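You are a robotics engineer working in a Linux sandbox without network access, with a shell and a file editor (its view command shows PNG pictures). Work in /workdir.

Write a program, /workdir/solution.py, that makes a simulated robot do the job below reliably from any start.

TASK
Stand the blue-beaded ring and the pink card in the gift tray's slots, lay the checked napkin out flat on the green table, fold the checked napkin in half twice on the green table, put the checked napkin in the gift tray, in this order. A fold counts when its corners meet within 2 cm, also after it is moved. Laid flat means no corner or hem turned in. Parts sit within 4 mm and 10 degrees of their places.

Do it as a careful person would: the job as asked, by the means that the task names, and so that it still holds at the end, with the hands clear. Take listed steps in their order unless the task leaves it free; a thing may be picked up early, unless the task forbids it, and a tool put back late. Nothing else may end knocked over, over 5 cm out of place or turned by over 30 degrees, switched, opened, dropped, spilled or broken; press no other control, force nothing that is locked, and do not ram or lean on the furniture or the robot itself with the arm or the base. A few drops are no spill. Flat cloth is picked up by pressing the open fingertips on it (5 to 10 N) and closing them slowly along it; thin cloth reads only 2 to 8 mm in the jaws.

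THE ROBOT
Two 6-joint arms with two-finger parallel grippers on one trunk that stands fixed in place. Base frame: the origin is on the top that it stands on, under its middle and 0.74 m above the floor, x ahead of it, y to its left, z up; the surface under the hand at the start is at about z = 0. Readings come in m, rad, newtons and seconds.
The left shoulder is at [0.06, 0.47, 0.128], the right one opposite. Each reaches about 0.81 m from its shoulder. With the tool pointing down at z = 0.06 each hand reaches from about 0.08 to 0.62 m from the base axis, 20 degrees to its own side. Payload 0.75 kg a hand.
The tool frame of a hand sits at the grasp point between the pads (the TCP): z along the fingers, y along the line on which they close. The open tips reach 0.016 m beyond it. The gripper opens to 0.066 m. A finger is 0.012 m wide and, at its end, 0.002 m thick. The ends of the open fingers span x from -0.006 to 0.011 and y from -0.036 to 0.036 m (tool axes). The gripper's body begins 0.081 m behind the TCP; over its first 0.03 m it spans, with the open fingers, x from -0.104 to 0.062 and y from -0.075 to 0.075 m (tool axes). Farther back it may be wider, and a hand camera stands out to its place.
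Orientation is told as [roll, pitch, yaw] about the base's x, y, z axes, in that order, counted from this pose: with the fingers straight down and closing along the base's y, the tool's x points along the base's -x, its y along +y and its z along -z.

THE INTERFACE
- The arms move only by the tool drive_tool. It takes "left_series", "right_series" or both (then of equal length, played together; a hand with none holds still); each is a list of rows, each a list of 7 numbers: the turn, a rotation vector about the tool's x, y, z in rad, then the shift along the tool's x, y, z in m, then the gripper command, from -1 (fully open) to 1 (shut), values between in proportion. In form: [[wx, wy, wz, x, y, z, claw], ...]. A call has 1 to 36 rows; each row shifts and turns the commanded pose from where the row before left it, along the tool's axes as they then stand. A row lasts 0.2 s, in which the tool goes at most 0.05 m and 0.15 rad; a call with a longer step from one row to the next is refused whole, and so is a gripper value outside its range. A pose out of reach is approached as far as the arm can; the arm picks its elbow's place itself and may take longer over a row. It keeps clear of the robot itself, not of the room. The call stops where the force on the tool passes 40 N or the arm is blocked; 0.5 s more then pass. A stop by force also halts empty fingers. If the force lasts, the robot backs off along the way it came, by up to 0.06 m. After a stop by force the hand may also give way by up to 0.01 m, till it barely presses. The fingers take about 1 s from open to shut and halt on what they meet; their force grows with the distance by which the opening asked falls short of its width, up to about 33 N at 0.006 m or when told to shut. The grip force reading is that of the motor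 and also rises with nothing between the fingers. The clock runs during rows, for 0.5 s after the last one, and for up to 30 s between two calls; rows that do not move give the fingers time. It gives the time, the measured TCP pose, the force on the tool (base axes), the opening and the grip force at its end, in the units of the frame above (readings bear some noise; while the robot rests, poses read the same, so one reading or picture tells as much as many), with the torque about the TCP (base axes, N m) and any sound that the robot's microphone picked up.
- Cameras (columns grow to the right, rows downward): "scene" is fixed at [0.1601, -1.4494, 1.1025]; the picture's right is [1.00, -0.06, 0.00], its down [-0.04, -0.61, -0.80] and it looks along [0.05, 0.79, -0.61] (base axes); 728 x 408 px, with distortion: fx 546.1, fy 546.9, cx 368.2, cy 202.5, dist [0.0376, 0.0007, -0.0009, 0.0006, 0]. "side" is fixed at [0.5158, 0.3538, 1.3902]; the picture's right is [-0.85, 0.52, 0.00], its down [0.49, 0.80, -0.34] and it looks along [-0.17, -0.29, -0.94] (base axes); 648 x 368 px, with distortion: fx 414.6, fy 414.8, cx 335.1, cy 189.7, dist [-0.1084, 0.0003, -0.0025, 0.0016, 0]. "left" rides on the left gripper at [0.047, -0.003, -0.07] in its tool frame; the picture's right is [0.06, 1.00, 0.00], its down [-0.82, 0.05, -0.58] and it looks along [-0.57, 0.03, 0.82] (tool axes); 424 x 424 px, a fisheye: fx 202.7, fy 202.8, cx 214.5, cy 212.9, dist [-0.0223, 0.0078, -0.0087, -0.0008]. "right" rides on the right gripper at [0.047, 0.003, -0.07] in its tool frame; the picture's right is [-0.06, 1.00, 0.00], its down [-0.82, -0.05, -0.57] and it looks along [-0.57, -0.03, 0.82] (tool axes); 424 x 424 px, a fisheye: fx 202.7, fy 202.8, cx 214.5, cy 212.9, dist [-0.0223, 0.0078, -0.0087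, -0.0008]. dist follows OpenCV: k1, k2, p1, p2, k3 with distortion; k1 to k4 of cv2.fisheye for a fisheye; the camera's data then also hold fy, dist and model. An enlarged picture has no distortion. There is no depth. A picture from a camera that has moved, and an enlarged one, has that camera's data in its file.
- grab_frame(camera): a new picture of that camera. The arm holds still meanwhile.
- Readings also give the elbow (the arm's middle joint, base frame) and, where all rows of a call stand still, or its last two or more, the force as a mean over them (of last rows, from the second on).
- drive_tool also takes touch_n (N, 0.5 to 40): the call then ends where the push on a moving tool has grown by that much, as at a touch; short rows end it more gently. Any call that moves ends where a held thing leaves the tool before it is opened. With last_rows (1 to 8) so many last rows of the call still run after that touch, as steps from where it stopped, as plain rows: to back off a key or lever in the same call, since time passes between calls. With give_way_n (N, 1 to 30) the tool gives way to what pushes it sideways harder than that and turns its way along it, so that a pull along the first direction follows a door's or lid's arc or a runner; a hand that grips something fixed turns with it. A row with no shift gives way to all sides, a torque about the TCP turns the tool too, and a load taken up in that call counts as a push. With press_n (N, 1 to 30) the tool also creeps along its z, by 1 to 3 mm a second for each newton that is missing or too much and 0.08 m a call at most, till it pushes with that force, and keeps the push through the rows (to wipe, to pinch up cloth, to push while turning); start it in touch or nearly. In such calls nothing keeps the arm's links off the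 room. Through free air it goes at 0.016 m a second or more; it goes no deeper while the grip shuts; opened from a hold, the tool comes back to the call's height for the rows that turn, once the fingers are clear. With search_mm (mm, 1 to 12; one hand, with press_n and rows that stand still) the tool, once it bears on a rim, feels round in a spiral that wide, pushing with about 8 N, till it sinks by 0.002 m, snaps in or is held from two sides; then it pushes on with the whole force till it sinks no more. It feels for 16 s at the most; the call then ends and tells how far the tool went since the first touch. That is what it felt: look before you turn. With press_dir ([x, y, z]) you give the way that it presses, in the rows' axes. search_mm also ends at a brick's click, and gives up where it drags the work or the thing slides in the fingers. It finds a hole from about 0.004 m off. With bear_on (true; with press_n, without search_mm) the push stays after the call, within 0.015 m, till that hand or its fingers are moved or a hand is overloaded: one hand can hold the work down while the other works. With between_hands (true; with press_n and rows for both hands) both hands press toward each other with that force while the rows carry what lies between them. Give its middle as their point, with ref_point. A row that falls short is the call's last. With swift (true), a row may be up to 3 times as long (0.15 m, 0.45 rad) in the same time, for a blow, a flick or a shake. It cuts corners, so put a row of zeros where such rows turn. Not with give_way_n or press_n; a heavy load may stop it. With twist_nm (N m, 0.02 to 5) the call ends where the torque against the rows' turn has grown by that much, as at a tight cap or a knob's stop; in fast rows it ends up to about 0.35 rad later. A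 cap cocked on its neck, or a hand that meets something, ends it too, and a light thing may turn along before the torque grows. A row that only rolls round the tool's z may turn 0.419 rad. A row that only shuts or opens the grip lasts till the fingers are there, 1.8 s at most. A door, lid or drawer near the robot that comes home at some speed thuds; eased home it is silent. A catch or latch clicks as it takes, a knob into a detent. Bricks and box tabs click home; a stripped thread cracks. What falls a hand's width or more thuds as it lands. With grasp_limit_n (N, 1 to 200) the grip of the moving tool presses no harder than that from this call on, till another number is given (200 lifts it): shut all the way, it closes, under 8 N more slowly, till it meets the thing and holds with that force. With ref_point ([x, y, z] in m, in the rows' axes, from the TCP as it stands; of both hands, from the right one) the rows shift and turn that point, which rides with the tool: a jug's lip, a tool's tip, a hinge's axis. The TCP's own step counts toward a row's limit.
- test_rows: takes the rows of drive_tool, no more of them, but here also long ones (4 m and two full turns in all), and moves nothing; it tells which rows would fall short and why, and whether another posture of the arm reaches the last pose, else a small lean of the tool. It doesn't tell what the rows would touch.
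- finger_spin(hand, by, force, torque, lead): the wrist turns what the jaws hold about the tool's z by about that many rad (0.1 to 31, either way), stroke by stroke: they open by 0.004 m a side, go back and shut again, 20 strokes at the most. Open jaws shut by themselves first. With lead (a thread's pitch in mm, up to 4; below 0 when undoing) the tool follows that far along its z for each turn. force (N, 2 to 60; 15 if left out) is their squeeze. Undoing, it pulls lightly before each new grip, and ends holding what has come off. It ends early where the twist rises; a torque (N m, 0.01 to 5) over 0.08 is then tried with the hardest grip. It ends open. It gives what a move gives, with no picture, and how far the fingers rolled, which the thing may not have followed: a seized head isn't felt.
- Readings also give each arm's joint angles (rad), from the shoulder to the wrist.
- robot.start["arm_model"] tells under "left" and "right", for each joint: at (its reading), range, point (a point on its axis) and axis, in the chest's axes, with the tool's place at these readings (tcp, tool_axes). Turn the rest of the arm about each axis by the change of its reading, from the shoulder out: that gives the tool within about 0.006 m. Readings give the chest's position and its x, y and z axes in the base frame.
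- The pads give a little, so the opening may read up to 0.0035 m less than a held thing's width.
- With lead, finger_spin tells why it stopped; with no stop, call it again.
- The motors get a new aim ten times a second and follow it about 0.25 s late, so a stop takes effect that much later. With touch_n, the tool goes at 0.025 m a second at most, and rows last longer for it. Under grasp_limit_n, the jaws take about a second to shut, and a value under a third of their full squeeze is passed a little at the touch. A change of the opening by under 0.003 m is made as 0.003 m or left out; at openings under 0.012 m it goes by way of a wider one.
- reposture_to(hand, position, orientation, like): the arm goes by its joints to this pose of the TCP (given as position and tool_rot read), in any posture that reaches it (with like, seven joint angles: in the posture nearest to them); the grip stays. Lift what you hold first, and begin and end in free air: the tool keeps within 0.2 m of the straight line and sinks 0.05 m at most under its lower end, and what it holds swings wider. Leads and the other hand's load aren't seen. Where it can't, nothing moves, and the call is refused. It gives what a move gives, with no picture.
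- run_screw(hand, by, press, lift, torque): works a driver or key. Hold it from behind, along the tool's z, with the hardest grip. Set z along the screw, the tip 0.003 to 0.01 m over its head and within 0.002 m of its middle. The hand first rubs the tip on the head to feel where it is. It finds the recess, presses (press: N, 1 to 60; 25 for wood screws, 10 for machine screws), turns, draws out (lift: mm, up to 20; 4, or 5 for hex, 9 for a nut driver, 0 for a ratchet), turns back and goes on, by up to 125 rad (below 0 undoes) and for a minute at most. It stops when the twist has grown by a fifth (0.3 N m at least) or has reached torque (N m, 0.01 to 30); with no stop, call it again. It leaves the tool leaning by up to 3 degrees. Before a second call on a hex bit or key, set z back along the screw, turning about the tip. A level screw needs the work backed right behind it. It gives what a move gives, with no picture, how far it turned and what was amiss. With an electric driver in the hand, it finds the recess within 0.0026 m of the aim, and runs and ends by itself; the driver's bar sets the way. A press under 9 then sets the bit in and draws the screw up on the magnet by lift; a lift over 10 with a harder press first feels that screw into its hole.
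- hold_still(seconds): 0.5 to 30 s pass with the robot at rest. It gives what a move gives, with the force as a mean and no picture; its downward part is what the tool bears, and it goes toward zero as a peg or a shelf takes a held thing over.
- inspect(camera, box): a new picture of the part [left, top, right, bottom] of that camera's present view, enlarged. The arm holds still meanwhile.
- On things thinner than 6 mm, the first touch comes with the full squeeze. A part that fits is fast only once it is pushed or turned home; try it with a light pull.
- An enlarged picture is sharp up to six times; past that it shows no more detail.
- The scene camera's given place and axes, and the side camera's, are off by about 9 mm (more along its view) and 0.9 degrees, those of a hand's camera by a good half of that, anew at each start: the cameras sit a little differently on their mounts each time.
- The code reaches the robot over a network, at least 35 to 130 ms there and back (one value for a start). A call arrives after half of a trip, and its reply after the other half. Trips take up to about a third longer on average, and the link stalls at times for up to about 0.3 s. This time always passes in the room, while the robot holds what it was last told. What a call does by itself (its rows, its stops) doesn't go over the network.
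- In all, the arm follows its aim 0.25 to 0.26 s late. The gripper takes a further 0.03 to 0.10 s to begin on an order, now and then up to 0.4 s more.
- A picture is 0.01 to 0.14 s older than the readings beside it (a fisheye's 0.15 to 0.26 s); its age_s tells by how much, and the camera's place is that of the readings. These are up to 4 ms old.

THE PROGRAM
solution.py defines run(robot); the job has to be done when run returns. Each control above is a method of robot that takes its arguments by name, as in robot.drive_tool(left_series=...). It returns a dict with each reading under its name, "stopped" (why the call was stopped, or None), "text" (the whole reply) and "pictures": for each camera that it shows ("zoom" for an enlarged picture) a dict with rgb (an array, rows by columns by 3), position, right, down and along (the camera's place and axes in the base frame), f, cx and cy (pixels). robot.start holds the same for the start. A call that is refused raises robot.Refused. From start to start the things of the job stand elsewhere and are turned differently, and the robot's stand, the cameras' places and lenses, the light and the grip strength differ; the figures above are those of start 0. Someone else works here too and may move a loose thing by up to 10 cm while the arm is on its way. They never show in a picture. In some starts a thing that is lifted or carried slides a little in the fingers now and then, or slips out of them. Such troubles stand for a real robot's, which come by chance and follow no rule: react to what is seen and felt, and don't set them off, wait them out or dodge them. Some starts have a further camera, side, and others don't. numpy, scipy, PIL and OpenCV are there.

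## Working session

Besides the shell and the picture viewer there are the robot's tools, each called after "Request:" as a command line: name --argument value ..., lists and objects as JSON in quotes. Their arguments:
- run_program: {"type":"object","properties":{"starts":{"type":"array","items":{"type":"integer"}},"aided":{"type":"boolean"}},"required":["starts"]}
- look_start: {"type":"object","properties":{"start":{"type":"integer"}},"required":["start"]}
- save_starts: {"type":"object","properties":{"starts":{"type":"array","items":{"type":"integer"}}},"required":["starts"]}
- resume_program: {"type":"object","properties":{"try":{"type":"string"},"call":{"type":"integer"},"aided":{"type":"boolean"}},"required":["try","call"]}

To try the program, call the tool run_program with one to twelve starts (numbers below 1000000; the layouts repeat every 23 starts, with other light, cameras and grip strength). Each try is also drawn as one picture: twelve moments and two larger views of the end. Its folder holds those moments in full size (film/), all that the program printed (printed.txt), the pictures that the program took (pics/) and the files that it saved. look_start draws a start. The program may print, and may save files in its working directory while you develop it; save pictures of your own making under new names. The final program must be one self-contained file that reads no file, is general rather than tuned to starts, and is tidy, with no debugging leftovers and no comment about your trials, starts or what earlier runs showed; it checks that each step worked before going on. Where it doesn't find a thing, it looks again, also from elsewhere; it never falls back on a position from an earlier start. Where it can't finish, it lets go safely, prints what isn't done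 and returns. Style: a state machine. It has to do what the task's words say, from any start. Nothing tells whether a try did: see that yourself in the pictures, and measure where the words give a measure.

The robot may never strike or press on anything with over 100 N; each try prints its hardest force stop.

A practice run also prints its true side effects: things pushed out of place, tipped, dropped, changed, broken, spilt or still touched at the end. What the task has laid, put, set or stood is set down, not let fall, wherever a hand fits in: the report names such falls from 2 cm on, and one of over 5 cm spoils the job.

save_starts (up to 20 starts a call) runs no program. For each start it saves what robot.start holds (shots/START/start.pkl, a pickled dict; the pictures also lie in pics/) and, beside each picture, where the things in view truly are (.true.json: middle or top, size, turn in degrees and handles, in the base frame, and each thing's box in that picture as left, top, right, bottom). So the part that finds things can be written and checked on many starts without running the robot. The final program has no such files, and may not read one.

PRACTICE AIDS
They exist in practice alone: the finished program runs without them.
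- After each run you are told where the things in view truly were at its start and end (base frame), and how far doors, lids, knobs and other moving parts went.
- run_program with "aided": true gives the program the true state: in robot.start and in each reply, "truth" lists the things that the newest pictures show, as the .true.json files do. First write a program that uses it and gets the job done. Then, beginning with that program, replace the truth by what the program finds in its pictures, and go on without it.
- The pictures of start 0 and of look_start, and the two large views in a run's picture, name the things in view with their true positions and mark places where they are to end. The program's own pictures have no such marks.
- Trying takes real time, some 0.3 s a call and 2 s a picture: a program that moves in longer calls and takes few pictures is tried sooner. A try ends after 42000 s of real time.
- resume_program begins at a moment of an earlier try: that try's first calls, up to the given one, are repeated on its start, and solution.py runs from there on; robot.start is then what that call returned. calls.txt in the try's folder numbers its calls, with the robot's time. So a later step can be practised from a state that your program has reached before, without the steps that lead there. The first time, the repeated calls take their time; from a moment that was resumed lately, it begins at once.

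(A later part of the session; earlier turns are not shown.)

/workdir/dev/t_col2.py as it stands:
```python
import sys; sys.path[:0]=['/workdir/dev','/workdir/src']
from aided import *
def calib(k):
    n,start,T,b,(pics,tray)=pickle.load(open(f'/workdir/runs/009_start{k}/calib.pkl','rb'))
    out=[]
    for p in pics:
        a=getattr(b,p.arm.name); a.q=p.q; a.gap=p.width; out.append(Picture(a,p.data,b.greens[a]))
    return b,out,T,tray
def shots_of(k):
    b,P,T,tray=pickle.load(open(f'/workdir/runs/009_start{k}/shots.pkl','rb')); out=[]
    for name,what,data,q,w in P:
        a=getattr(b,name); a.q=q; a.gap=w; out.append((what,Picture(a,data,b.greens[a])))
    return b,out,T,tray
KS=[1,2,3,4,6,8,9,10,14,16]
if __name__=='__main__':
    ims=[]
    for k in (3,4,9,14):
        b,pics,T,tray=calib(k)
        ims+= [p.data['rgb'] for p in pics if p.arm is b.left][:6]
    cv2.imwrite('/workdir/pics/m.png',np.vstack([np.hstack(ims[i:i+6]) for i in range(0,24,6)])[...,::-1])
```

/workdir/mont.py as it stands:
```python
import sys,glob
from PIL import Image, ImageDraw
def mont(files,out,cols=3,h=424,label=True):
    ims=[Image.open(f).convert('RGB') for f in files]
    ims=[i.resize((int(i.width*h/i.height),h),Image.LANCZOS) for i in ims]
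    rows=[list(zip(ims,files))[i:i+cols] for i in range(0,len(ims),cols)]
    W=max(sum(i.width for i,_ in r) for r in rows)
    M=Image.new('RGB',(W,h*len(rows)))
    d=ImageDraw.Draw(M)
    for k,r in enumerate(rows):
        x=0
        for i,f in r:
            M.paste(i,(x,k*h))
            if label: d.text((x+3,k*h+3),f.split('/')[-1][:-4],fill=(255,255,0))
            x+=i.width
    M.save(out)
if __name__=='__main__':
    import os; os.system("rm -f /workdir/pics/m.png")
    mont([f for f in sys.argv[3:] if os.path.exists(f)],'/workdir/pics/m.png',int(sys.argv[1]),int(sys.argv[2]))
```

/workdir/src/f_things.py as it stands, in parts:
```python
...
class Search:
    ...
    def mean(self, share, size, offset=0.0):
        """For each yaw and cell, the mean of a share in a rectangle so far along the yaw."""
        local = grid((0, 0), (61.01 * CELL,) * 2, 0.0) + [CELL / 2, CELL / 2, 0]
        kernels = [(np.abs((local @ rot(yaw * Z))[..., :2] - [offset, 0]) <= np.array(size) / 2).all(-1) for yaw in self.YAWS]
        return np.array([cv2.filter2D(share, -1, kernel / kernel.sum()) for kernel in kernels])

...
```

```bash
cd /workdir; cat dev/harness.py dev/aided.py dev/parts.py dev/fake.py dev/dry.py dev/dry.sh dev/last.sh; echo ------; cat runs/024_start0/solution.py; ls runs | tail -40
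```

```text
import sys,os,time,pickle,glob
sys.path.insert(0,'/workdir/src')
import numpy as np
np.set_printoptions(precision=4,suppress=True,linewidth=200)
class Dev:
    """logs calls; keeps the newest truth"""
    def __init__(s,robot,base=0):
        s._r=robot; s.start=robot.start; s.Refused=robot.Refused; s.n=base; s.truth={}; s.body=None; s.moves=[]; s.t=robot.start.get('t',0); s.t0=time.time()
        s._truth(robot.start)
    def _truth(s,r):
        for t in r.get('truth') or []: s.truth[t['name']+('_top' if 'top' in t else '')]=t
    def __getattr__(s,name):
        f=getattr(s._r,name)
        def call(**k):
            r=f(**k); s.n+=1; s._truth(r); s.t=r.get('t',s.t)
            if 'text' in r and name not in('grab_frame','inspect'):
                std=('t','position','tool_rot','force','moment','grip_width','gripper_force','joint angles','elbow','chest position','chest axes','mean force','stops so far','hardest press of base, trunk or arm so far')
                ex=[l for l in r['text'].split('\n') if l and l.split(':')[0].replace('left_','').replace('right_','') not in std and 'joints allow' not in l]
                if ex: print('   !!',s.n,ex)
            return r
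        return call
    def save(s,name,obj):
        b=s.body; b.robot=None
        pickle.dump((s.n,s.start,s.truth,b,obj),open(name+'.pkl','wb')); b.robot=s
        print('CHECKPOINT',name,'call',s.n,'t',s.t,'real',round(time.time()-s.t0))
def begin(robot):
    sys.stdout=open('out.txt','w',buffering=1)
    return Dev(robot)
def resume(robot,path):
    d=begin(robot); d.n,d.start,T,d.body,obj=pickle.load(open(path,'rb')); d.truth={**T,**d.truth}; d.body.robot=d
    return d,d.body,obj
def film(d,tag,cams=('side','scene'),at=None,half=0.25):
    import cv2
    from cam import Cam
    for c in cams:
        if c not in d.start['pictures']: continue
        C=Cam(d.start['pictures'][c]); at=np.array([0.35,0.05,0.1] if at is None else at); u=C.proj(at); h=C.f[0]*half/np.linalg.norm(at-C.p); H,W=C.rgb.shape[:2]
        box=[int(max(0,u[0]-h*1.2)),int(max(0,u[1]-h)),int(min(W,u[0]+h*1.2)),int(min(H,u[1]+h))]
        im=d.inspect(camera=c,box=box)['pictures']['zoom']['rgb']
        os.makedirs('v',exist_ok=True); cv2.imwrite(f'v/{d.n:03d}_{tag}_{c}.png',im[...,::-1])
def keep(d,tag,pic):
    import cv2
    os.makedirs('v',exist_ok=True); cv2.imwrite(f'v/{d.n:03d}_{tag}_{pic.arm.name}.png',pic.data['rgb'][...,::-1])
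from harness import *
from e_body import *
def room_from_truth(b,d):
    for k in ('blue-beaded ring','pink card','ring block','card stand','gift tray'):
        t=d.truth.get(k)
        if t: b.room.boxes[k]=Box(np.array(t['centre']),np.radians(t['yaw']),t['size'][:2],t['foot_top_z'][1])
def boot(robot):
    d=begin(robot); b=d.body=Body(d)
    fake=type(robot).__name__=='Fake'
    if fake: robot.body=b; sys.stdout=sys.__stdout__
    for a in b.arms: b.synchronise(a)
    pics=survey(b)
    if fake:
        t=d.truth['green table_top']['top']; table=np.array([0,0.745,t[1]+0.62,0.08,0.62-t[1]]); tray=np.r_[d.truth['gift tray']['centre'][:2],0]; m=0
    else:
        tray=guess_tray(pics); table,tray,m=calibrate(b.arms,pics,tray)
    for a in b.arms: b.greens[a]=np.median([p.green for p in pics if p.arm is a],0)
    b.room.table=table; room_from_truth(b,d)
    print(table,tray,m)
    return d,b,pics,tray
def nap(d,tag=''):
    t=d.truth['checked napkin']; print(tag,'t',d.t,'call',d.n,'real',round(time.time()-d.t0),t.get('own_corners'),t.get('lies_open'),t.get('top_z'))
    return np.array(t['own_corners']),np.array(t['centre'])
from g_cloth import *
def draw(tv,truth=None,marks=(),crop=0.27):
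    im=np.clip(tv.rgb*[140,160,125],0,255).astype(np.uint8)[...,::-1]; im=cv2.resize(im,None,fx=2,fy=2)
    u=lambda p: tuple(int(round(v)) for v in tv.cells(p)*2+0.5)
    if tv.area:
        o=tv.outline
        for p in o[::2]: cv2.circle(im,u(p),0,(0,255,255),-1)
        for c in tv.corners():
            col=(0,0,255) if c.true>0.45 else (0,0,0); cv2.line(im,u(c.p),u(c.p+0.02*c.outward),col,2)
            cv2.putText(im,str(int(np.degrees(c.angle))),u(c.p+0.025*c.outward),0,0.4,col,1)
        for k,h in enumerate(tv.hems()[:3]):
            col=[(0,128,255),(0,200,0),(200,200,0)][k]
            for g in h.grips: cv2.line(im,u(g.p-BITE/2*heading(g.across)),u(g.p+BITE/2*heading(g.across)),col,2 if k==0 else 1)
            cv2.putText(im,'%.2f'%h.merit,u((h.grips[0].p+h.grips[1].p)/2),0,0.55,(0,0,0),2); cv2.line(im,u(h.grips[0].p),u(h.grips[1].p),col,1)
        mid=u((o.min(0)+o.max(0))/2)
    else: mid=(im.shape[1]//2,im.shape[0]//2)
    for i,p in enumerate([] if truth is None else truth): cv2.circle(im,u(p),5,(255,0,255),1); cv2.putText(im,str(i),u(p),0,0.45,(255,0,255),1)
    for p in marks: cv2.drawMarker(im,u(p),(0,140,255),0,12,2)
    h=int(crop*1000); return cv2.getRectSubPix(im,(2*h,2*h),mid)[::-1,::-1].copy() if 0 else cv2.getRectSubPix(im,(2*h,2*h),mid)

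def logged(d,b,tag,pics,marks=(),**k):
    tv=TopView(pics,b.room,**k); C,c=nap(d,tag) if 'own_corners' in d.truth['checked napkin'] else (None,None)
    os.makedirs('v',exist_ok=True); cv2.imwrite(f'v/{d.n:03d}_{tag}_top.png',draw(tv,C,marks))
    b.robot=None; pickle.dump((b,[(p.arm.name,p.data,p.q,p.width) for p in pics],C),open(f'v/{d.n:03d}_{tag}.pkl','wb')); b.robot=d
    return tv
def load_view(f):
    b,P,C=pickle.load(open(f,'rb')); pics=[]
    for name,data,q,w in P:
        a=getattr(b,name); a.q=q; a.gap=w; pics.append(Picture(a,data,b.greens[a]))
    return b,pics,C
def guarded(go):
    def run(robot):
        try: go(robot)
        except Exception:
            import traceback; e=sys.exc_info(); print('FAIL',repr(e[1])[:200],'<'.join(f'{f.name}:{f.lineno}' for f in traceback.extract_tb(e[2])[:0:-1]))
    return run
def startno():
    import re; m=re.search(r'start(\d+)',os.getcwd()); return int(m.group(1)) if m else 0

def shots(d,b,tray):
    """close pictures of ring, card and slots"""
    L,R=b.arms; out=[]
    ring,card=(d.truth[k] for k in('blue-beaded ring','pink card'))
    navy=at_height(tray,0.035)+0.1225*heading(tray[2])+0.0575*heading(tray[2]+np.pi/2); pink=navy-0.115*heading(tray[2]+np.pi/2)
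    for t,turn,slot,ryaw in((ring,0,navy,0),(ring,np.pi/2,navy,1.5),(card,np.pi/2,pink,0),(card,0,pink,1.5)):
        p=at_height(t['centre'],0.125); yaw=np.radians(t['yaw'])+turn
        cl=b.ranked(L,[L.upright(p,yaw+h) for h in(0,np.pi)]); cr=b.ranked(R,[R.upright(slot+0.06*Z,ryaw)])
        if not cl: continue
        b.travel({L:cl[0].q,R:cr[0].q})
        for a,q,r in((L,np.array(t['centre']),0.07),(R,slot,0.065)):
            z=b.zoom(a,q,r); out.append((a.name,t['name'],z.data,z.q,z.width)); keep(d,'shot',z)
    b.robot=None; pickle.dump((b,out,d.truth,tray),open('shots.pkl','wb')); b.robot=d

def fitpic(p,frame=None,size=300):
    im=p.data['rgb'].copy(); e,m=refine.last
    for u,k in zip(e.pixels,m): cv2.circle(im,tuple(np.round(u).astype(int).tolist()),2,(0,255,0) if abs(k)<0.0007 else (255,0,0),-1)
    return im
def told(f,g=None):
    if g is not None: f=compose(inverse(g),f)
    return '%s %s'%((f.p*1e3).round(1),np.degrees(rotvec(f.R)).round(1))
from aided import *
from h_parts import *
NAMES={'ring':'blue-beaded ring','card':'pink card','stand':'card stand','block':'ring block','full stand':'card stand'}
def tr(d,n):
    t=d.truth[NAMES[n]]; return '%s %s y%.0f t%.0f'%(n,(np.array(t['centre'])*1e3).round().astype(int),t['yaw'],t['tilt'])
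def hook(d,b,extra=True):
    cur=['ring']; store=[]
    def log(tag,*a):
        if tag=='fit':
            p,name,f,q=a; os.makedirs('v',exist_ok=True); cv2.imwrite(f'v/{d.n:03d}_{name.replace(" ","")}_{p.arm.name}.png',fitpic(p)[...,::-1])
            if name in NAMES: cur[0]=name
            store.append((d.n,name,p.arm.name,p.data,p.q,p.width,f,dict(d.truth))); b.robot=None; pickle.dump((b,store),open('fits.pkl','wb')); b.robot=d
            print(f' {d.n} fit {p.arm.name[0]} {name} {told(f)} q{q:.2f} m{1e3*np.median(abs(refine.last[1])) if len(refine.last[1]) else 9:.2f}', '|',tr(d,cur[0]))
        elif tag=='gripped': print(f' {d.n} gripped {a[0].gap} lean {np.degrees(np.arccos(-a[0].pose.R[2,2])):.0f}')
        elif tag=='down': print(f' {d.n} down',told(a[1]))
        elif tag=='slot':
            p=b.look(a[0]); print(f' {d.n} {a[1]}',told(a[2]),a[0].force.round(),'|',tr(d,cur[0]))
    HOOK[0]=log
def startup(robot):
    d,b,pics,tray=boot(robot); room=b.room
    for k in ('blue-beaded ring','pink card','ring block','card stand','gift tray'): room.boxes.pop(k,None)
    room.boxes['tray']=Box(at_height(tray,0),tray[2],TRAY_SIZE,0.031)
    hook(d,b)
    if type(robot).__name__=='Fake':
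        import h_parts
        for n in('ring','full stand','block'):
            t=d.truth[NAMES[n]]; note_place(room,n,Pose(np.array(t['centre']),rot(np.radians(t['yaw'])*Z)))
        c=np.array(d.truth['checked napkin']['corners']); (x,y),size,ang=cv2.minAreaRect(c[:,:2].astype(np.float32))
        h_parts.refine=lambda p,f,*a,**k:(f,1.0); HOOK[0]=lambda *a:None
        g=b.grip
        def grip(w,*a,**k):
            g(w,*a,**k)
            for arm,v in w.items(): arm.gap={0.046:0.057,0.019:0.03,0.025:0.036,0:0.001}.get(round(v,3),v) if not k else v
        b.grip=grip; b.bear_down=lambda *a:None; d.save=lambda *a:None
    else:
        left=[p for p in pics if p.arm is b.left]
        for n in('ring','full stand','block'): find(b,n,left,np.array([0.18,0.27,0])); print(' found',told(frame_of(room.boxes[ITEMS[n].box])),tr(d,n))
        top=TopView(left,room,0.02); (x,y),size,ang=cv2.minAreaRect(top.outline[:,:2].astype(np.float32))
    room.boxes['napkin']=Box(np.array([x,y,0]),np.radians(ang),size,0.08)
    return d,b,pics,tray
"""a kinematic stand-in for the robot: checks that plans run"""
import sys,pickle,json,glob
sys.path[:0]=['/workdir/src','/workdir/dev']
from e_body import *
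class Fake:
    class Refused(Exception): pass
    def __init__(s,k):
        s.start=pickle.load(open(f'/workdir/shots/{k}/start.pkl','rb')); s.t=0
        T={}
        for f in glob.glob(f'/workdir/shots/{k}/**/*.true.json',recursive=True):
            j=json.load(open(f)); j=j if isinstance(j,list) else j.get('things',j)
            for t in j: T[t['name']+('_top' if 'top' in t else '')]=t
        s.start['truth']=list(T.values())
        s.arms={n:Arm(s.start,n) for n in('left','right')}; s.q={n:a.q for n,a in s.arms.items()}; s.cmd={n:a.reading for n,a in s.arms.items()}; s.w={n:OPEN for n in s.arms}
        s.body=None
    def reply(s,**k):
        r=dict(stopped=None,text='',t=s.t,pictures={},**k)
        for n,a in s.arms.items():
            q=s.q[n]
            if s.body: q=getattr(s.body,n).goal
            p,R=a.chain(q)[0]
            r[n+'_position']=list(p-R@TIP); r[n+'_tool_rot']=list(Rotation.from_matrix(R@DOWN).as_euler('xyz')); r[n+'_joint angles']=list(np.insert(q,2,0)); r[n+'_grip_width']=max(s.w[n],0.003); r[n+'_force']=[0,0,0]
        return r
    def drive_tool(s,**k):
        for n,a in s.arms.items():
            for r in k.get(n+'_series',[]):
                r=np.array(r); assert norm(r[:3])<=0.15 and norm(r[3:6])<=0.05 and abs(r[6])<=1,r
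                s.w[n]=(1-r[6])/2*OPEN
        s.t+=0.6+0.2*max(len(v) for n,v in k.items() if n.endswith('series'))
        return s.reply()
    def reposture_to(s,**k): return s.reply()
    def hold_still(s,seconds): s.t+=seconds; return s.reply()
    def grab_frame(s,camera):
        r=s.reply(); r['pictures'][camera]=s.start['pictures'][camera]; return r
    def inspect(s,camera,box):
        r=s.reply(); r['pictures']['zoom']=s.start['pictures'][camera]; return r
import sys,os; sys.path[:0]=['/workdir','/workdir/dev']
from fake import *
import solution
os.makedirs('/tmp/dry',exist_ok=True); os.chdir('/tmp/dry')
for k in map(int,sys.argv[1:]):
    print('=== start',k); solution.run(Fake(k))
#!/bin/bash
cd /workdir/dev; export OMP_NUM_THREADS=1 OPENBLAS_NUM_THREADS=1
echo "$@" | tr ' ' '\n' | xargs -P2 -I{} sh -c 'python dry.py {} 2>&1 | grep -v "CHECK\|^\[" | cut -c1-200 | tr "\n" " " | sed "s/\(end [0-9]*\).*/\1/; s/=== start//"; echo' | grep . | sort -n
#!/bin/bash
cd /workdir; r=$(ls -dt runs/0*_start* | head -1); echo $r; cat $r/out.txt | sed 's/np.float64//g; s/array//g' | cut -c1-${3:-220}; python mont.py ${1:-4} ${2:-380} $r/v/*.png
------
import sys; sys.path.insert(0,'/workdir/dev')
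from parts import *
@guarded
def run(robot):
    d,b,pics,tray=startup(robot); L,R=b.arms; room=b.room
    d.save('boot',tray)
    bring(b,L,'ring',hand_over_places(room,'ring'))
    d.save('ring',tray)
    slot_in(b,R,'ring',take(b,R,'ring'),tray)
    home=frame_of(room.boxes['stand'])
    bring(b,L,'full stand',hand_over_places(room,'stand'))
    d.save('card',tray)
    slot_in(b,R,'card',take(b,R,'card'),tray)
    note_place(room,'stand',frame_of(room.boxes['stand']))
    bring(b,L,'stand',[compose(home,Pose(0.012*Z,rot(t*Z))) for t in (0,np.pi)])
    b.travel({a:a.parked for a in b.arms})
    for a in b.arms: b.look(a)
    print('end',d.t,*[tr(d,n) for n in NAMES])
009_start1
009_start10
009_start11
009_start14
009_start16
009_start2
009_start3
009_start4
009_start5
009_start6
009_start8
009_start9
010_start6
011_start6
012_start6
013_start6
014_start6
015_start6
016_start6
017_start6
018_start6
019_start6
020_start6
021_start6
022_start6
023_start10
023_start3
023_start4
023_start9
024_start0
024_start11
024_start14
024_start2
024_start20
024_start5
024_start6
024_start8
025_start2
025_start20
025_start6
```

View /workdir/start0/pics/000_side.png

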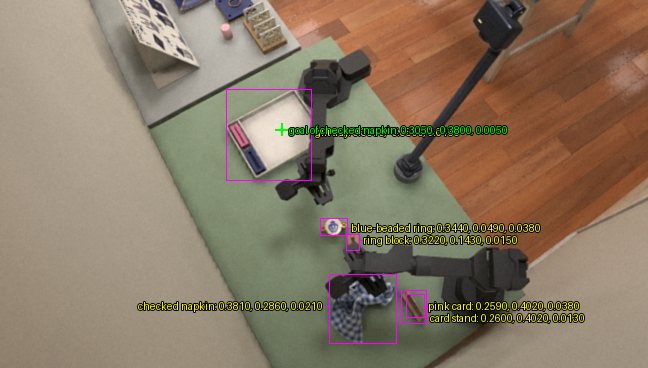

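```bash
cd /workdir; cat runs/024_start0/out.txt | cut -c1-200; ls runs/024_start0/v; python mont.py 4 380 runs/024_start0/v/*.png; python - <<'E'
import json,glob
f=glob.glob('/workdir/shots/0/**/*.true.json',recursive=True)[0]
j=json.load(open(f)); j=j if isinstance(j,list) else j.get('things',j)
for t in j: print(t)
E
```

```text
[-0.0079  0.7487  0.5776  0.0782  0.6752] [ 0.334  -0.3855 -0.0056] 0.2150627175455163
   best 0.058 0.0
   best 0.058 0.0
   best 0.058 0.0
   best 0.058 0.0
   best 0.058 0.65
 found [350.  44.   0.] [  0.   0. 155.] ring [344  49  38] y157 t0
   best 0.031 1.45
 found [268. 398.   0.] [ 0.  0. 90.] full stand [260 402  13] y-91 t0
   best 0.037 1.15
 found [328. 140.   0.] [ 0.  0. 65.] block [322 143  15] y-116 t0
CHECKPOINT boot call 34 t 57.5 real 296
 36 fit l ring [356.2  41.7  -0.8] [  0.    0.  158.3] q0.47 m0.60 | ring [344  49  38] y157 t0
 38 fit l ring [354.5  42.8   1.1] [ -0.    0.  157.9] q0.53 m0.26 | ring [344  49  38] y157 t0
 42 gripped 0.0566 lean 43
 46 down [258.7  -9.6   0.3] [  0.3   0.6 158. ]
CHECKPOINT ring call 48 t 85.9 real 416
 50 fit r ring [257.6  -8.5   0.8] [  0.  -0. 157.] q0.91 m0.13 | ring [250  -5  38] y157 t0
 52 fit r ring [256.1  -9.4   0.1] [  0.   -0.  156.8] q0.76 m0.26 | ring [250  -5  38] y157 t0
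 56 gripped 0.0558 lean 0
 58 fit r slot [-0.4  0.2  0.8] [0.  0.  0.3] q0.24 m0.20 | ring [ 455 -322   84] y90 t1
 58 fit r in hand [-0.7 -1.   1. ] [-0.2  0.2  0.2] q0.69 m0.09 | ring [ 455 -322   84] y90 t1
 61 hover [0.1 0.1 3.8] [-0.1 -0.  -0. ] [2. 0. 2.] | ring [ 453 -320   73] y90 t1
 63 try [-0.8  0.5 -8.4] [ 0.3 -0.  -0.2] [0. 0. 2.] | ring [ 453 -320   61] y90 t0
 64 in [-0.8  0.5 -8.4] [ 0.3 -0.  -0.2] [0. 0. 2.] | ring [ 453 -320   61] y90 t0
 69 home [ -0.8   1.4 -18.7] [ 0.5  0.  -0.2] [ 0.  1. 12.] | ring [ 452 -321   51] y90 t0
 73 fit l full stand [271.  398.1   1.1] [ 0.  -0.  88.8] q1.00 m0.09 | full stand [260 402  13] y-91 t0
 75 fit l full stand [271.9 397.8  -0.5] [ 0.  -0.  88.8] q1.00 m0.18 | full stand [260 402  13] y-91 t0
 79 gripped 0.0296 lean 43
 83 down [257.7  -9.1  -0.2] [ 0.1  0.1 -0.1]
CHECKPOINT card call 85 t 138.3 real 629
 87 fit r card [255.2  -7.8   0.7] [-0.  -0.  -0.7] q0.91 m0.14 | card [249  -4  38] y180 t0
 89 fit r card [255.   -9.2  -1.6] [ 0. -0. -1.] q0.78 m0.14 | card [249  -4  38] y180 t0
 93 gripped 0.0004 lean 1
FAIL Trouble('no free way to carry it') plan_carry:139<carry:149<slot_in:187<run:13
036_ring_left.png
038_ring_left.png
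050_ring_right.png
052_ring_right.png
058_inhand_right.png
058_slot_right.png
073_fullstand_left.png
075_fullstand_left.png
087_card_right.png
089_card_right.png
{'name': 'blue-beaded ring', 'centre': [0.344, 0.049, 0.038], 'size': [0.088, 0.058, 0.076], 'yaw': 157.0, 'tilt': 0, 'foot_top_z': [0.0, 0.076], 'box': [320, 218, 347, 235]}
{'name': 'pink card', 'centre': [0.259, 0.402, 0.038], 'size': [0.078, 0.001, 0.06], 'yaw': -91.0, 'tilt': 2, 'foot_top_z': [0.008, 0.068], 'box': [406, 294, 424, 317]}
{'name': 'checked napkin', 'centre': [0.381, 0.286, 0.021], 'corners': [[0.34, 0.216, 0.015], [0.509, 0.292, 0.017], [0.461, 0.41, 0.001], [0.275, 0.321, 0.013]], 'top_z': 0.068, 'own_corners': [[0.273, 0.307, 0.006], [0.342, 0.221, 0.001], [0.334, 0.231, 0.017], [0.461, 0.41, 0.001]], 'lies_open': 0.25, 'box': [329, 274, 396, 343]}
{'name': 'green table', 'top': [0.33, -0.045, 0.0], 'size': [1.23, 0.81], 'yaw': -90.0}
{'name': 'gift tray', 'top': [0.305, -0.38, 0.005], 'size': [0.24, 0.24], 'yaw': -90.0}
{'name': 'ring block', 'centre': [0.322, 0.143, 0.015], 'size': [0.099, 0.037, 0.03], 'yaw': -116.0, 'tilt': 0, 'foot_top_z': [0.0, 0.03], 'box': [346, 234, 359, 250]}
{'name': 'card stand', 'centre': [0.26, 0.402, 0.013], 'size': [0.099, 0.031, 0.026], 'yaw': -91.0, 'tilt': 0, 'foot_top_z': [0.0, 0.026], 'box': [401, 290, 426, 323]}
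{'name': 'gift tray', 'centre': [0.33, -0.38, 0.016], 'size': [0.25, 0.3, 0.031], 'yaw': -90.0, 'tilt': 0, 'foot_top_z': [0.0, 0.031], 'box': [226, 89, 311, 180]}
```

View /workdir/pics/m.png

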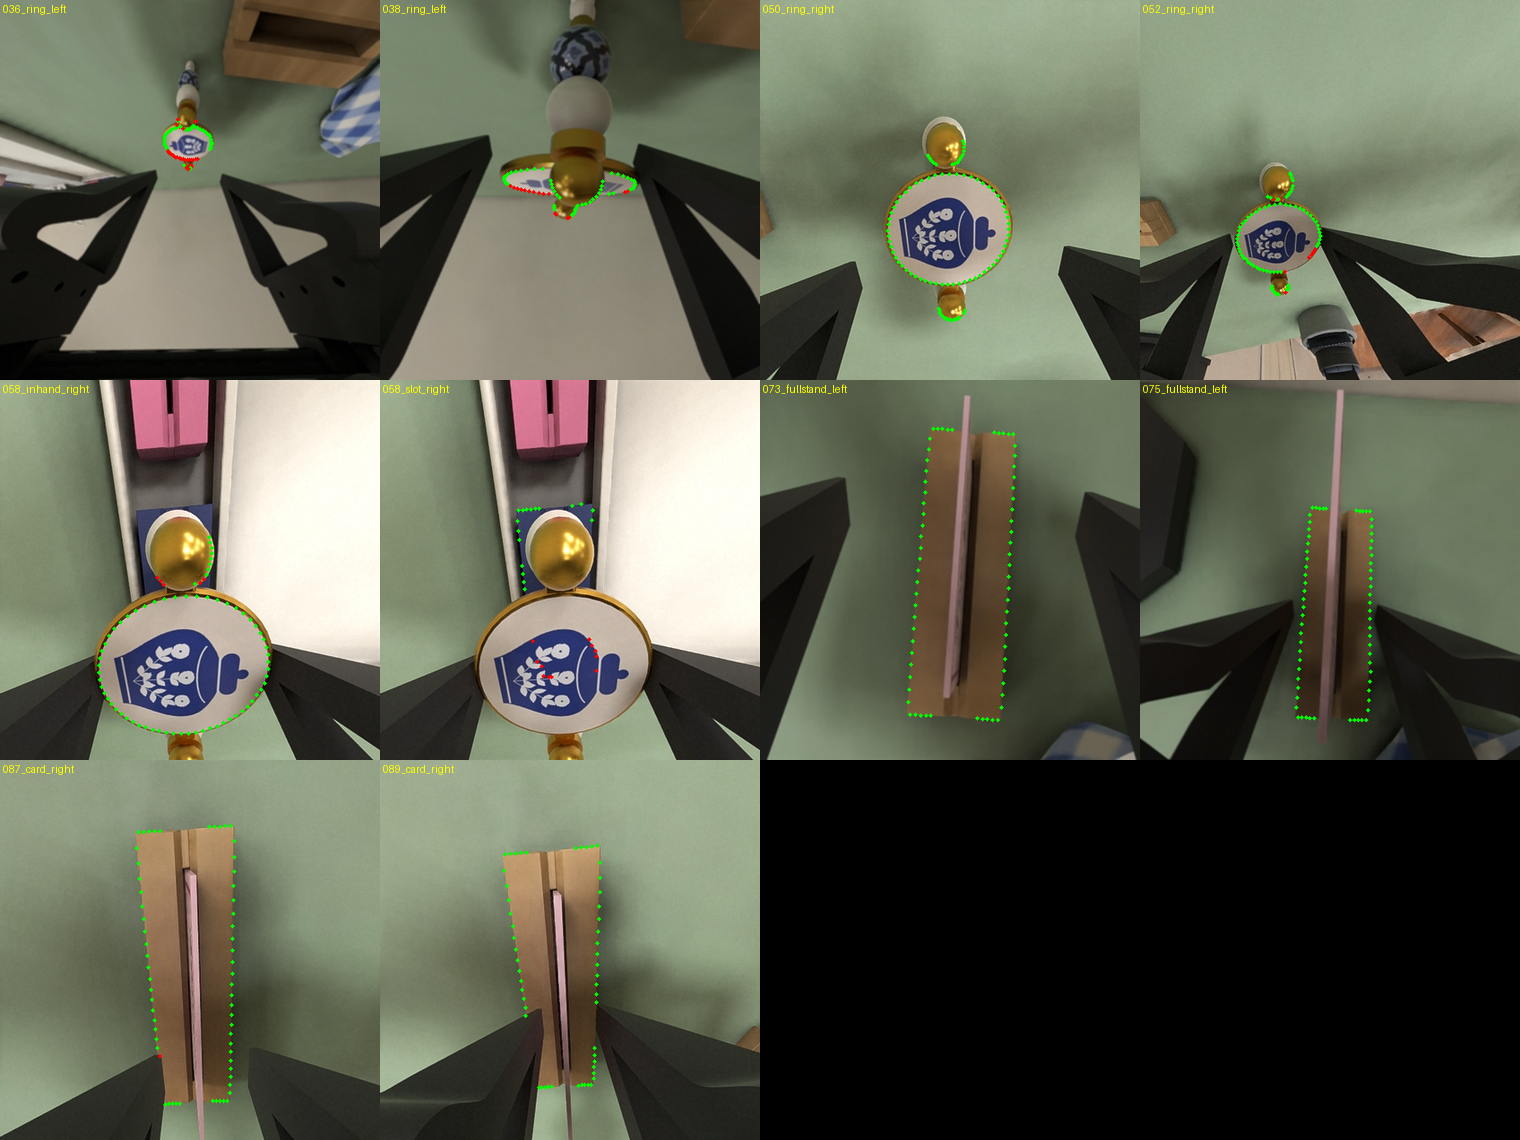

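```bash
cd /workdir; for s in 2 11 8; do echo == $s; grep -v best runs/024_start$s/out.txt | cut -c1-150 | sed -n 5,24p; done; ls runs/024_start14/pics | tail -8; ls runs/024_start14 runs/024_start14/film; cat dev/t_dims.py | head -40
```

```text
== 2
CHECKPOINT boot call 26 t 35.4 real 219
 28 fit l ring [137.  323.4   0.7] [-0.  -0.  77.1] q1.00 m0.06 | ring [136 321  38] y77 t0
 30 fit l ring [136.5 323.1   0.1] [-0.  -0.  77.1] q0.87 m0.16 | ring [136 321  38] y77 t0
 34 gripped 0.0565 lean 43
 39 down [261.2  -5.4   0.4] [   0.6    0.9 -135.2]
CHECKPOINT ring call 41 t 72.4 real 364
 43 fit r ring [261.1  -6.2   0.2] [  -0.    0. -135.] q0.94 m0.11 | ring [261  -6  38] y-135 t0
 45 fit r ring [261.   -6.6  -0.3] [  -0.    0. -135.] q0.85 m0.15 | ring [261  -6  38] y-135 t0
 49 gripped 0.0554 lean 0
 51 fit r slot [1.3 0.6 0. ] [0.  0.  0.2] q0.25 m0.08 | ring [ 455 -269   82] y-90 t1
 51 fit r in hand [-0.1 -0.9  0.7] [-0.6 -0.3  0.1] q0.74 m0.11 | ring [ 455 -269   82] y-90 t1
 55 hover [ 0.4 -1.4  3.2] [-0.  -0.1 -0. ] [-3. -2. -4.] | ring [ 451 -271   73] y-90 t1
 57 try [-0.8  0.6 -3.3] [0.4 0.2 0. ] [2. 1. 2.] | ring [ 453 -270   66] y-90 t0
 59 try [-2.1  1.1 -4.3] [ 0.6  0.2 -0.4] [-4. -3. -1.] | ring [ 453 -268   65] y-91 t0
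 61 try [ 0.4  0.3 -6.2] [0.4 0.3 0.2] [ 9.  5. -0.] | ring [ 452 -271   63] y-90 t1
 63 try [-2.8  0.2 -5.1] [ 0.7  0.2 -0.2] [-7. -5. -2.] | ring [ 452 -267   64] y-90 t0
 65 in [ 1.3  0.3 -6.4] [0.5 0.1 0.1] [ 8.  5. -0.] | ring [ 452 -272   63] y-90 t0
 69 fit l full stand [299.6 453.4   0.7] [  0.   -0.  112.8] q1.00 m0.10 | full stand [300 450  13] y-67 t0
 71 fit l full stand [299.4 453.7   0.2] [  0.   -0.  112.8] q0.97 m0.14 | full stand [300 450  13] y-67 t0
 75 gripped 0.0299 lean 43
== 11
CHECKPOINT boot call 36 t 69.0 real 298
 38 fit l ring [ 10.2 227.3   1.4] [-0.  -0.   4.4] q0.85 m0.09 | ring [ 14 226  38] y5 t0
 40 fit l ring [ 10.1 226.9   1.4] [ 0.  -0.   4.6] q0.61 m0.29 | ring [ 14 226  38] y5 t0
 42 gripped 0.0566 lean 43
 45 down [260.8 -10.8   3.5] [ -0.2  -0.4 -22.1]
CHECKPOINT ring call 47 t 95.0 real 394
 49 fit r ring [261.7 -13.2   0.2] [  0.    0.  -17.9] q0.95 m0.09 | ring [264 -10  38] y-18 t0
 51 fit r ring [261.5 -13.5  -0.3] [  0.   -0.  -17.9] q0.88 m0.17 | ring [264 -10  38] y-18 t0
 55 gripped 0.0557 lean 1
 57 fit r slot [-0.9  1.4  0.7] [ 0. -0.  0.] q0.36 m0.06 | ring [ 454 -271   86] y-89 t1
 57 fit r in hand [ 0.4 -1.5  0.8] [ 0.4 -0.3  0.1] q0.68 m0.08 | ring [ 454 -271   86] y-89 t1
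 61 hover [ 0.3 -0.6  2.9] [-0.2 -0.  -0.1] [ 1.  1. -3.] | ring [ 451 -269   72] y-90 t0
 63 try [ 1.   0.  -7.8] [-0.1  0.4  0.2] [1. 0. 9.] | ring [ 452 -269   62] y-90 t2
 64 in [ 1.   0.  -7.8] [-0.1  0.4  0.2] [1. 0. 9.] | ring [ 452 -269   62] y-90 t2
 69 home [  6.1   1.1 -13.8] [ 0.3  0.1 -0.2] [ 0. -6. 12.] | ring [ 453 -271   57] y-90 t9
 73 fit l full stand [164.3 300.3   1.2] [  0.   -0.  100.9] q1.00 m0.11 | full stand [166 298  13] y-79 t0
 75 fit l full stand [164.6 299.5   0.8] [  0.  -0. 101.] q0.99 m0.14 | full stand [166 298  13] y-79 t0
 79 gripped 0.03 lean 43
 83 down [258.8  -6.9   0.5] [0.3 0.4 0.2]
CHECKPOINT card call 85 t 146.9 real 570
== 8
CHECKPOINT boot call 26 t 32.6 real 174
 28 fit l ring [134.3 293.3   3.9] [-0.  -0.  48.1] q0.95 m0.05 | ring [132 288  38] y-132 t0
 30 fit l ring [134.  294.1   4.3] [-0.  -0.  47.5] q0.50 m0.21 | ring [132 288  38] y-132 t0
 34 gripped 0.0563 lean 43
 38 down [260.2  -6.6   2.6] [   0.6   -0.1 -135.6]
CHECKPOINT ring call 40 t 68.5 real 315
 42 fit r ring [263.4  -9.    0.7] [   0.     0.  -133.1] q0.93 m0.07 | ring [259 -11  38] y47 t0
 44 fit r ring [263.1  -9.9   0.1] [  -0.     0.  -133.2] q0.96 m0.16 | ring [259 -11  38] y47 t0
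 48 gripped 0.0567 lean 0
 50 fit r slot [11.2 -2.   0.5] [-0.   0.  -3.6] q0.22 m0.96 | ring [ 457 -272   87] y96 t0
 50 fit r in hand [ 0.3  1.  -0.8] [-0.2 -0.2  6.3] q0.77 m0.05 | ring [ 457 -272   87] y96 t0
 54 hover [0.3 1.3 4.5] [ 0.2 -0.1 -0.2] [-7. -3. -2.] | ring [ 456 -271   72] y96 t0
 56 try [0.1 1.6 1.8] [0.9 0.4 0.2] [-1. -0. 21.] | ring [ 456 -271   69] y96 t1
 58 try [-0.7  3.   1.9] [1.1 0.3 0.1] [-10.  -7.  12.] | ring [ 457 -270   69] y96 t1
 60 try [-1.   3.   1.8] [1.3 0.5 0.2] [ 4.  3. 10.] | ring [ 457 -270   69] y96 t1
 62 try [-1.1  3.4  2.1] [1.2 0.  0.3] [-7. -7. 11.] | ring [ 457 -270   69] y96 t1
 64 in [-2.   3.7  1.7] [1.6 0.8 0.3] [5. 5. 8.] | ring [ 457 -270   69] y97 t2
 68 fit l full stand [242.2 393.3   4.2] [-0.   0.  87.7] q0.91 m0.06 | full stand [244 390  13] y-93 t0
 70 fit l full stand [241.  392.6   3.8] [-0.   0.  87.5] q0.50 m0.08 | full stand [244 390  13] y-93 t0
 74 gripped 0.0297 lean 39
037_zoom.json
037_zoom.png
039_zoom.json
039_zoom.png
054_zoom.json
054_zoom.png
057_zoom.json
057_zoom.png
runs/024_start14:
boot.pkl
calls.txt
film
film.png
fits.pkl
out.txt
pics
printed.txt
ring.pkl
solution.py
v

runs/024_start14/film:
00_0s.png
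01_8s.png
02_14s.png
03_28s.png
04_35s.png
05_47s.png
06_55s.png
07_61s.png
08_68s.png
09_80s.png
10_87s.png
11_88s.png
from t_col2 import *
import f_things as F
def dims(data):
    # data: list of (picture, frame)
    for it in range(3):
        obs=[]
        for p,f0 in data:
            f,q=refine(p,f0,ring_edges); v=p.view(); cam=compose(inverse(f),Pose(v.p,v.R)).p; px=norm(f.p+0.066*f.R[:,2]-v.p)/v.focal[0]; es=[]
            for o,im,i,out in ring_edges(p,cam):
                e=find_edges(v,placed(o,f),im,round(0.002/px)); c=(e.step>0.2)&(sample(i*1.,e.pixels-5*e.normals)>.5)
                if out is not None: c&=sample(out*1.,e.pixels+5*e.normals)>.5
                es.append((e,c))
            obs.append((p,v,f,cam,px,es))
        class P0: blue=np.zeros((1,1)); red=blue; light=blue
        def res(x):
            F.MEDALLION[0]=x[0]; F.MEDALLION[2]=x[1]; F.KNOB[0]=x[2]; F.KR[0]=x[3]; F.KNOB[2]=0.076-x[3]; r=[]
            for j,(p,v,f,cam,px,es) in enumerate(obs):
                y=x[4+6*j:10+6*j]; g=compose(f,Pose(y[:3],rot(y[3:])))
                for (o,*_),(e,c) in zip(ring_edges(P0,cam),es): r.append((edge_misses(v,placed(o,g).points,e)*px)[c]/0.0002)
                r.append(y[3:5]/0.01)
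            return np.concatenate(r)
        x=least_squares(res,np.r_[F.MEDALLION[0],F.MEDALLION[2],F.KNOB[0],F.KR,np.zeros(6*len(obs))],loss='soft_l1',x_scale=0.001); res(x.x)
        print(F.MEDALLION,F.KNOB,F.KR,np.median(abs(x.fun))*0.2,[(f.p[2]*1e3).round(1) for _,_,f,*_ in obs])
if __name__=='__main__':
    data=[]
    for k in (3,16):
        b,P,T,tray=shots_of(k); t=T['blue-beaded ring']
        data+=[(p,Pose(at_height(t['centre'],0),rot(np.radians(t['yaw'])*Z))) for w,p in P if 'ring' in w and p.arm.name=='left']
    dims(data)
```

```bash
cd /workdir; python - <<'E'
import cv2,numpy as np
a=cv2.imread('runs/024_start14/film/11_88s.png'); print(a.shape)
E
python mont.py 3 500 runs/024_start14/pics/057_zoom.png runs/024_start14/film/11_88s.png runs/024_start2/v/051_slot_right.png runs/024_start8/v/050_slot_right.png $(ls runs/023_start3/v/* | head -5)
```

```text
(400, 640, 3)
```

View /workdir/pics/m.png

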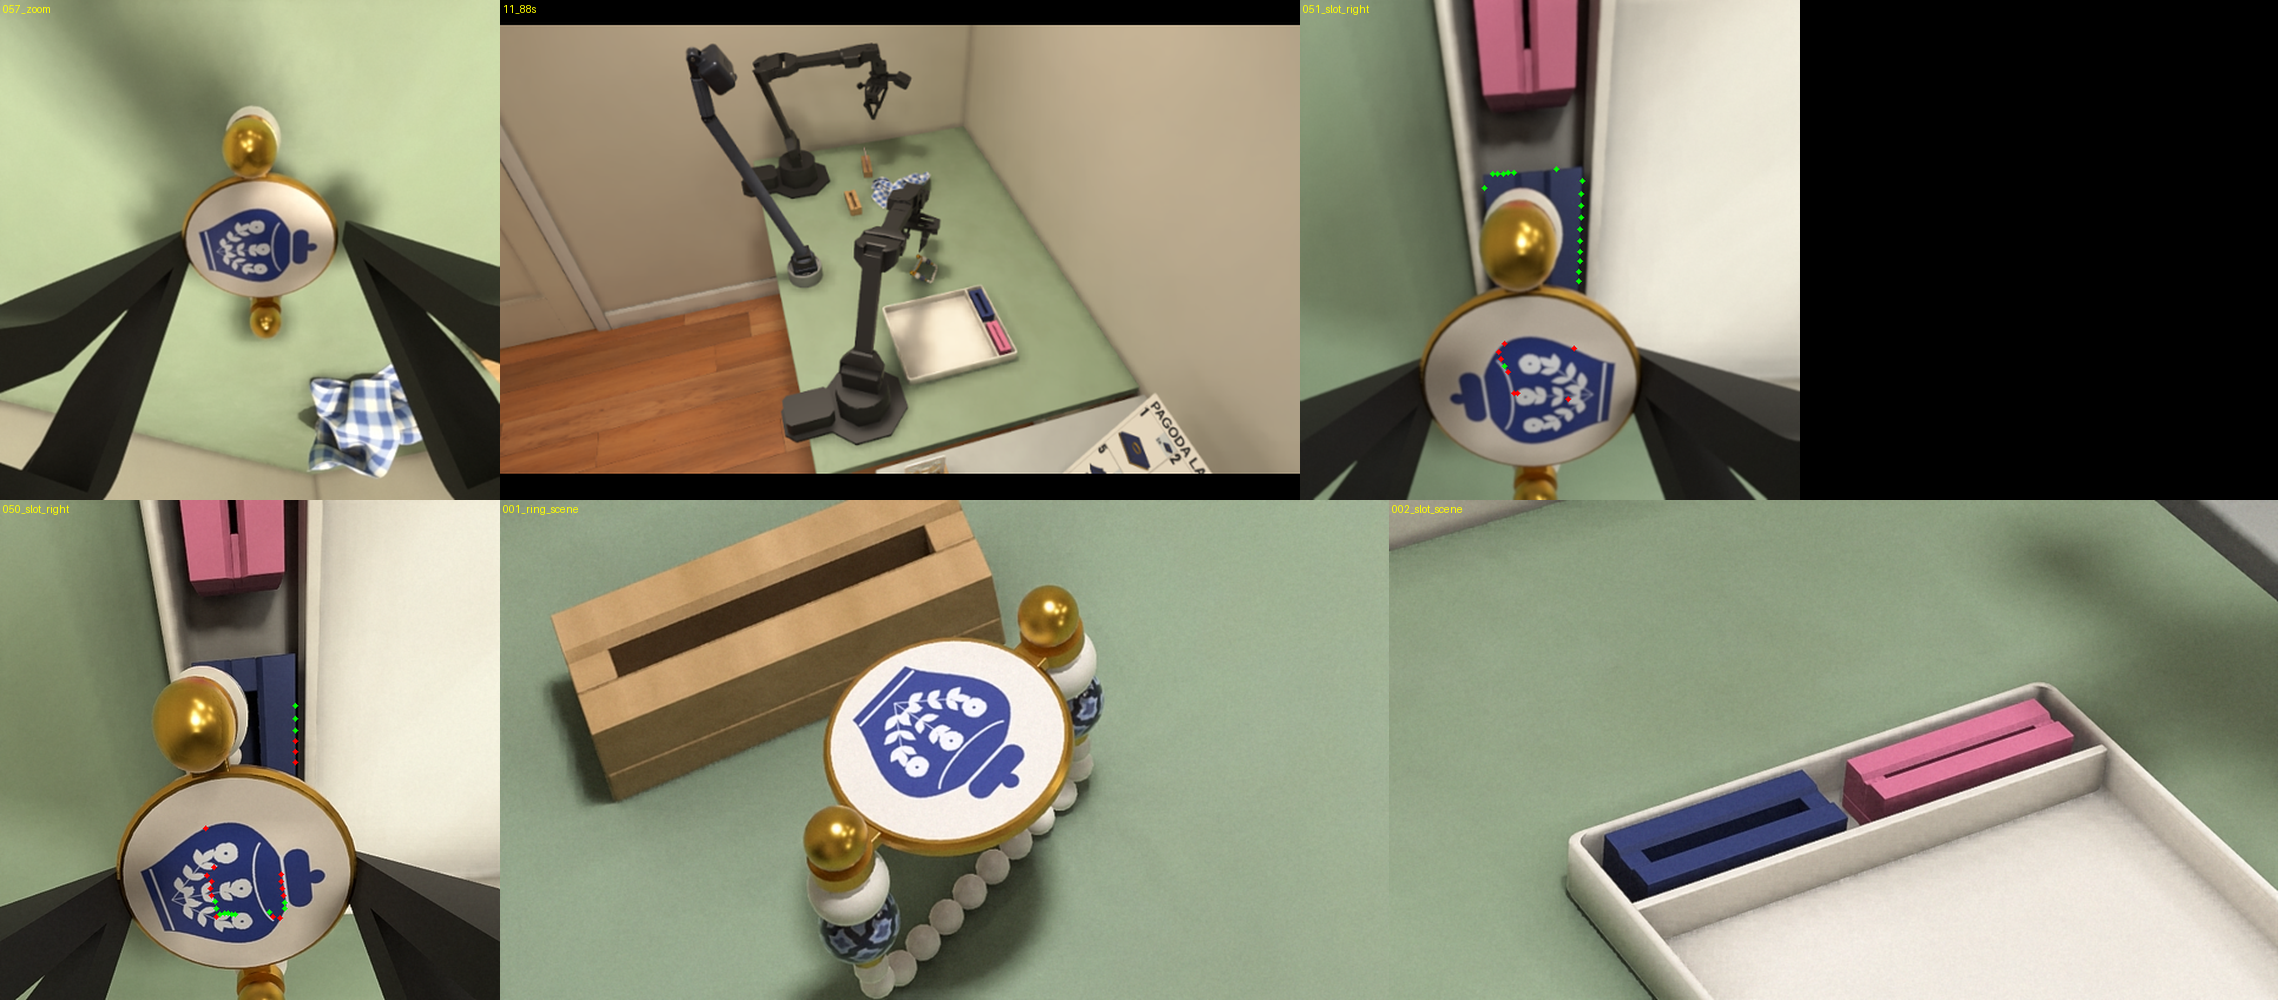

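```bash
cd /workdir; cat solution.py; python - <<'E'
import pickle,numpy as np
np.set_printoptions(precision=1,suppress=True,linewidth=200)
for s in (2,6,20):
    rec=pickle.load(open(f'runs/025_start{s}/rec.pkl','rb'))
    for arm in ('left','right'):
        R=[r for r in rec if r[0]==arm]
        if not R: continue
        E=np.array([r[4]+r[5]-r[7] for r in R])*1e3; W=np.array([r[6] for r in R]); L=np.array([r[5] for r in R])*1e3
        out=[]
        for j in range(6):
            up,dn=E[W[:,j]==1,j],E[W[:,j]==-1,j]
            out.append('%5.1f±%.1f/%5.1f±%.1f'%(up.mean(),up.std(),dn.mean(),dn.std()))
        print(s,arm[0],len(R),' | '.join(out))
E
```

```text
import sys; sys.path.insert(0,'/workdir/dev')
from parts import *
@guarded
def run(robot):
    d=begin(robot); b=d.body=Body(d); L,R=b.arms
    for a in b.arms: b.synchronise(a)
    rec=[]; rng=np.random.default_rng(1)
    Arm.learn=lambda s:None
    def note(tag,rows):
        for a in b.arms: rec.append((a.name,tag,rows,d.t,a.goal.copy(),a.lead(a.goal),a.way.copy(),a.q.copy()))
    for c in ((0.45,0.3,0.1),(0.26,0.12,0.12),(0.36,0.25,0.16)):
        P={a:Pose(np.array(c)*[1,a.side,1],attitude(-a.side*1.0)) for a in b.arms}
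        b.travel({a:a.solve(P[a]) for a in b.arms}); note('travel',0)
        for size,step,rest in [(0.02,0.012,1),(0.002,0.038,1),(0.002,0.038,1),(0.001,0.038,1),(0.001,0.038,3),(0.005,0.003,1),(0.005,0.001,1),(0.002,0.038,0),(0.001,0.038,1),(0.01,0.012,1),(0.003,0.038,1),(0.001,0.038,1)]:
            v=size*unit(rng.normal(size=3)); b.move({a:shifted(a.aim,v) for a in b.arms},step=step,rest=rest); note('move%g'%size,rest)
        for k in range(2):
            b.note(d.hold_still(seconds=1.0)); note('hold',0)
        for k in range(4):
            b.move({a:shifted(a.aim,-0.001*Z) for a in b.arms},rest=1); note('down',1)
    pickle.dump(rec,open('rec.pkl','wb'))
2 l 57   0.7±3.2/ -3.0±1.6 |  -3.0±3.8/-39.7±3.7 |  -0.6±3.5/-11.4±5.6 |   0.4±1.0/  nan±nan |   1.9±3.7/ -2.3±3.1 |   3.4±4.3/ -2.7±2.2
2 r 57   4.2±2.9/ -3.1±2.9 |  -0.8±2.5/-35.9±4.4 |  -3.8±5.5/-16.0±5.8 |   nan±nan/  nan±nan |   2.5±3.0/ -0.5±4.3 |   3.4±3.3/ -3.0±3.1
6 l 57   2.0±2.3/ -2.3±2.4 |  -3.6±2.1/-35.5±2.9 |  -0.1±3.5/-15.9±4.8 |   1.2±1.3/  nan±nan |   4.0±3.6/ -2.4±2.8 |   2.5±1.7/ -4.0±2.4
6 r 57   3.6±0.9/ -2.9±1.4 |  -2.0±3.3/-37.8±3.8 |  -1.8±3.6/-14.2±5.0 |   nan±nan/  1.0±0.0 |   1.2±4.5/ -1.6±2.7 |   2.9±2.6/ -3.2±2.9
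20 l 57   1.9±1.3/ -2.7±1.3 |  -1.4±1.8/-38.3±3.9 |  -1.2±2.8/-15.5±2.0 |   nan±nan/  nan±nan |   4.4±2.8/ -1.1±2.9 |   2.3±3.4/ -1.7±2.5
20 r 57   3.2±1.7/ -1.7±1.3 |  -1.1±1.9/-37.6±2.8 |  -2.4±2.9/-16.7±3.1 |   1.1±1.7/  nan±nan |   4.1±3.2/ -0.3±3.1 |   5.3±3.5/ -2.8±2.7<stdin>:12: RuntimeWarning: Mean of empty slice.
numpy/_core/_methods.py:144: RuntimeWarning: invalid value encountered in scalar divide
  ret = ret.dtype.type(ret / rcount)
numpy/_core/_methods.py:222: RuntimeWarning: Degrees of freedom <= 0 for slice
  ret = _var(a, axis=axis, dtype=dtype, out=out, ddof=ddof,
numpy/_core/_methods.py:180: RuntimeWarning: invalid value encountered in divide
  arrmean = um.true_divide(arrmean, div, out=arrmean,
numpy/_core/_methods.py:214: RuntimeWarning: invalid value encountered in scalar divide
  ret = ret.dtype.type(ret / rcount)
```

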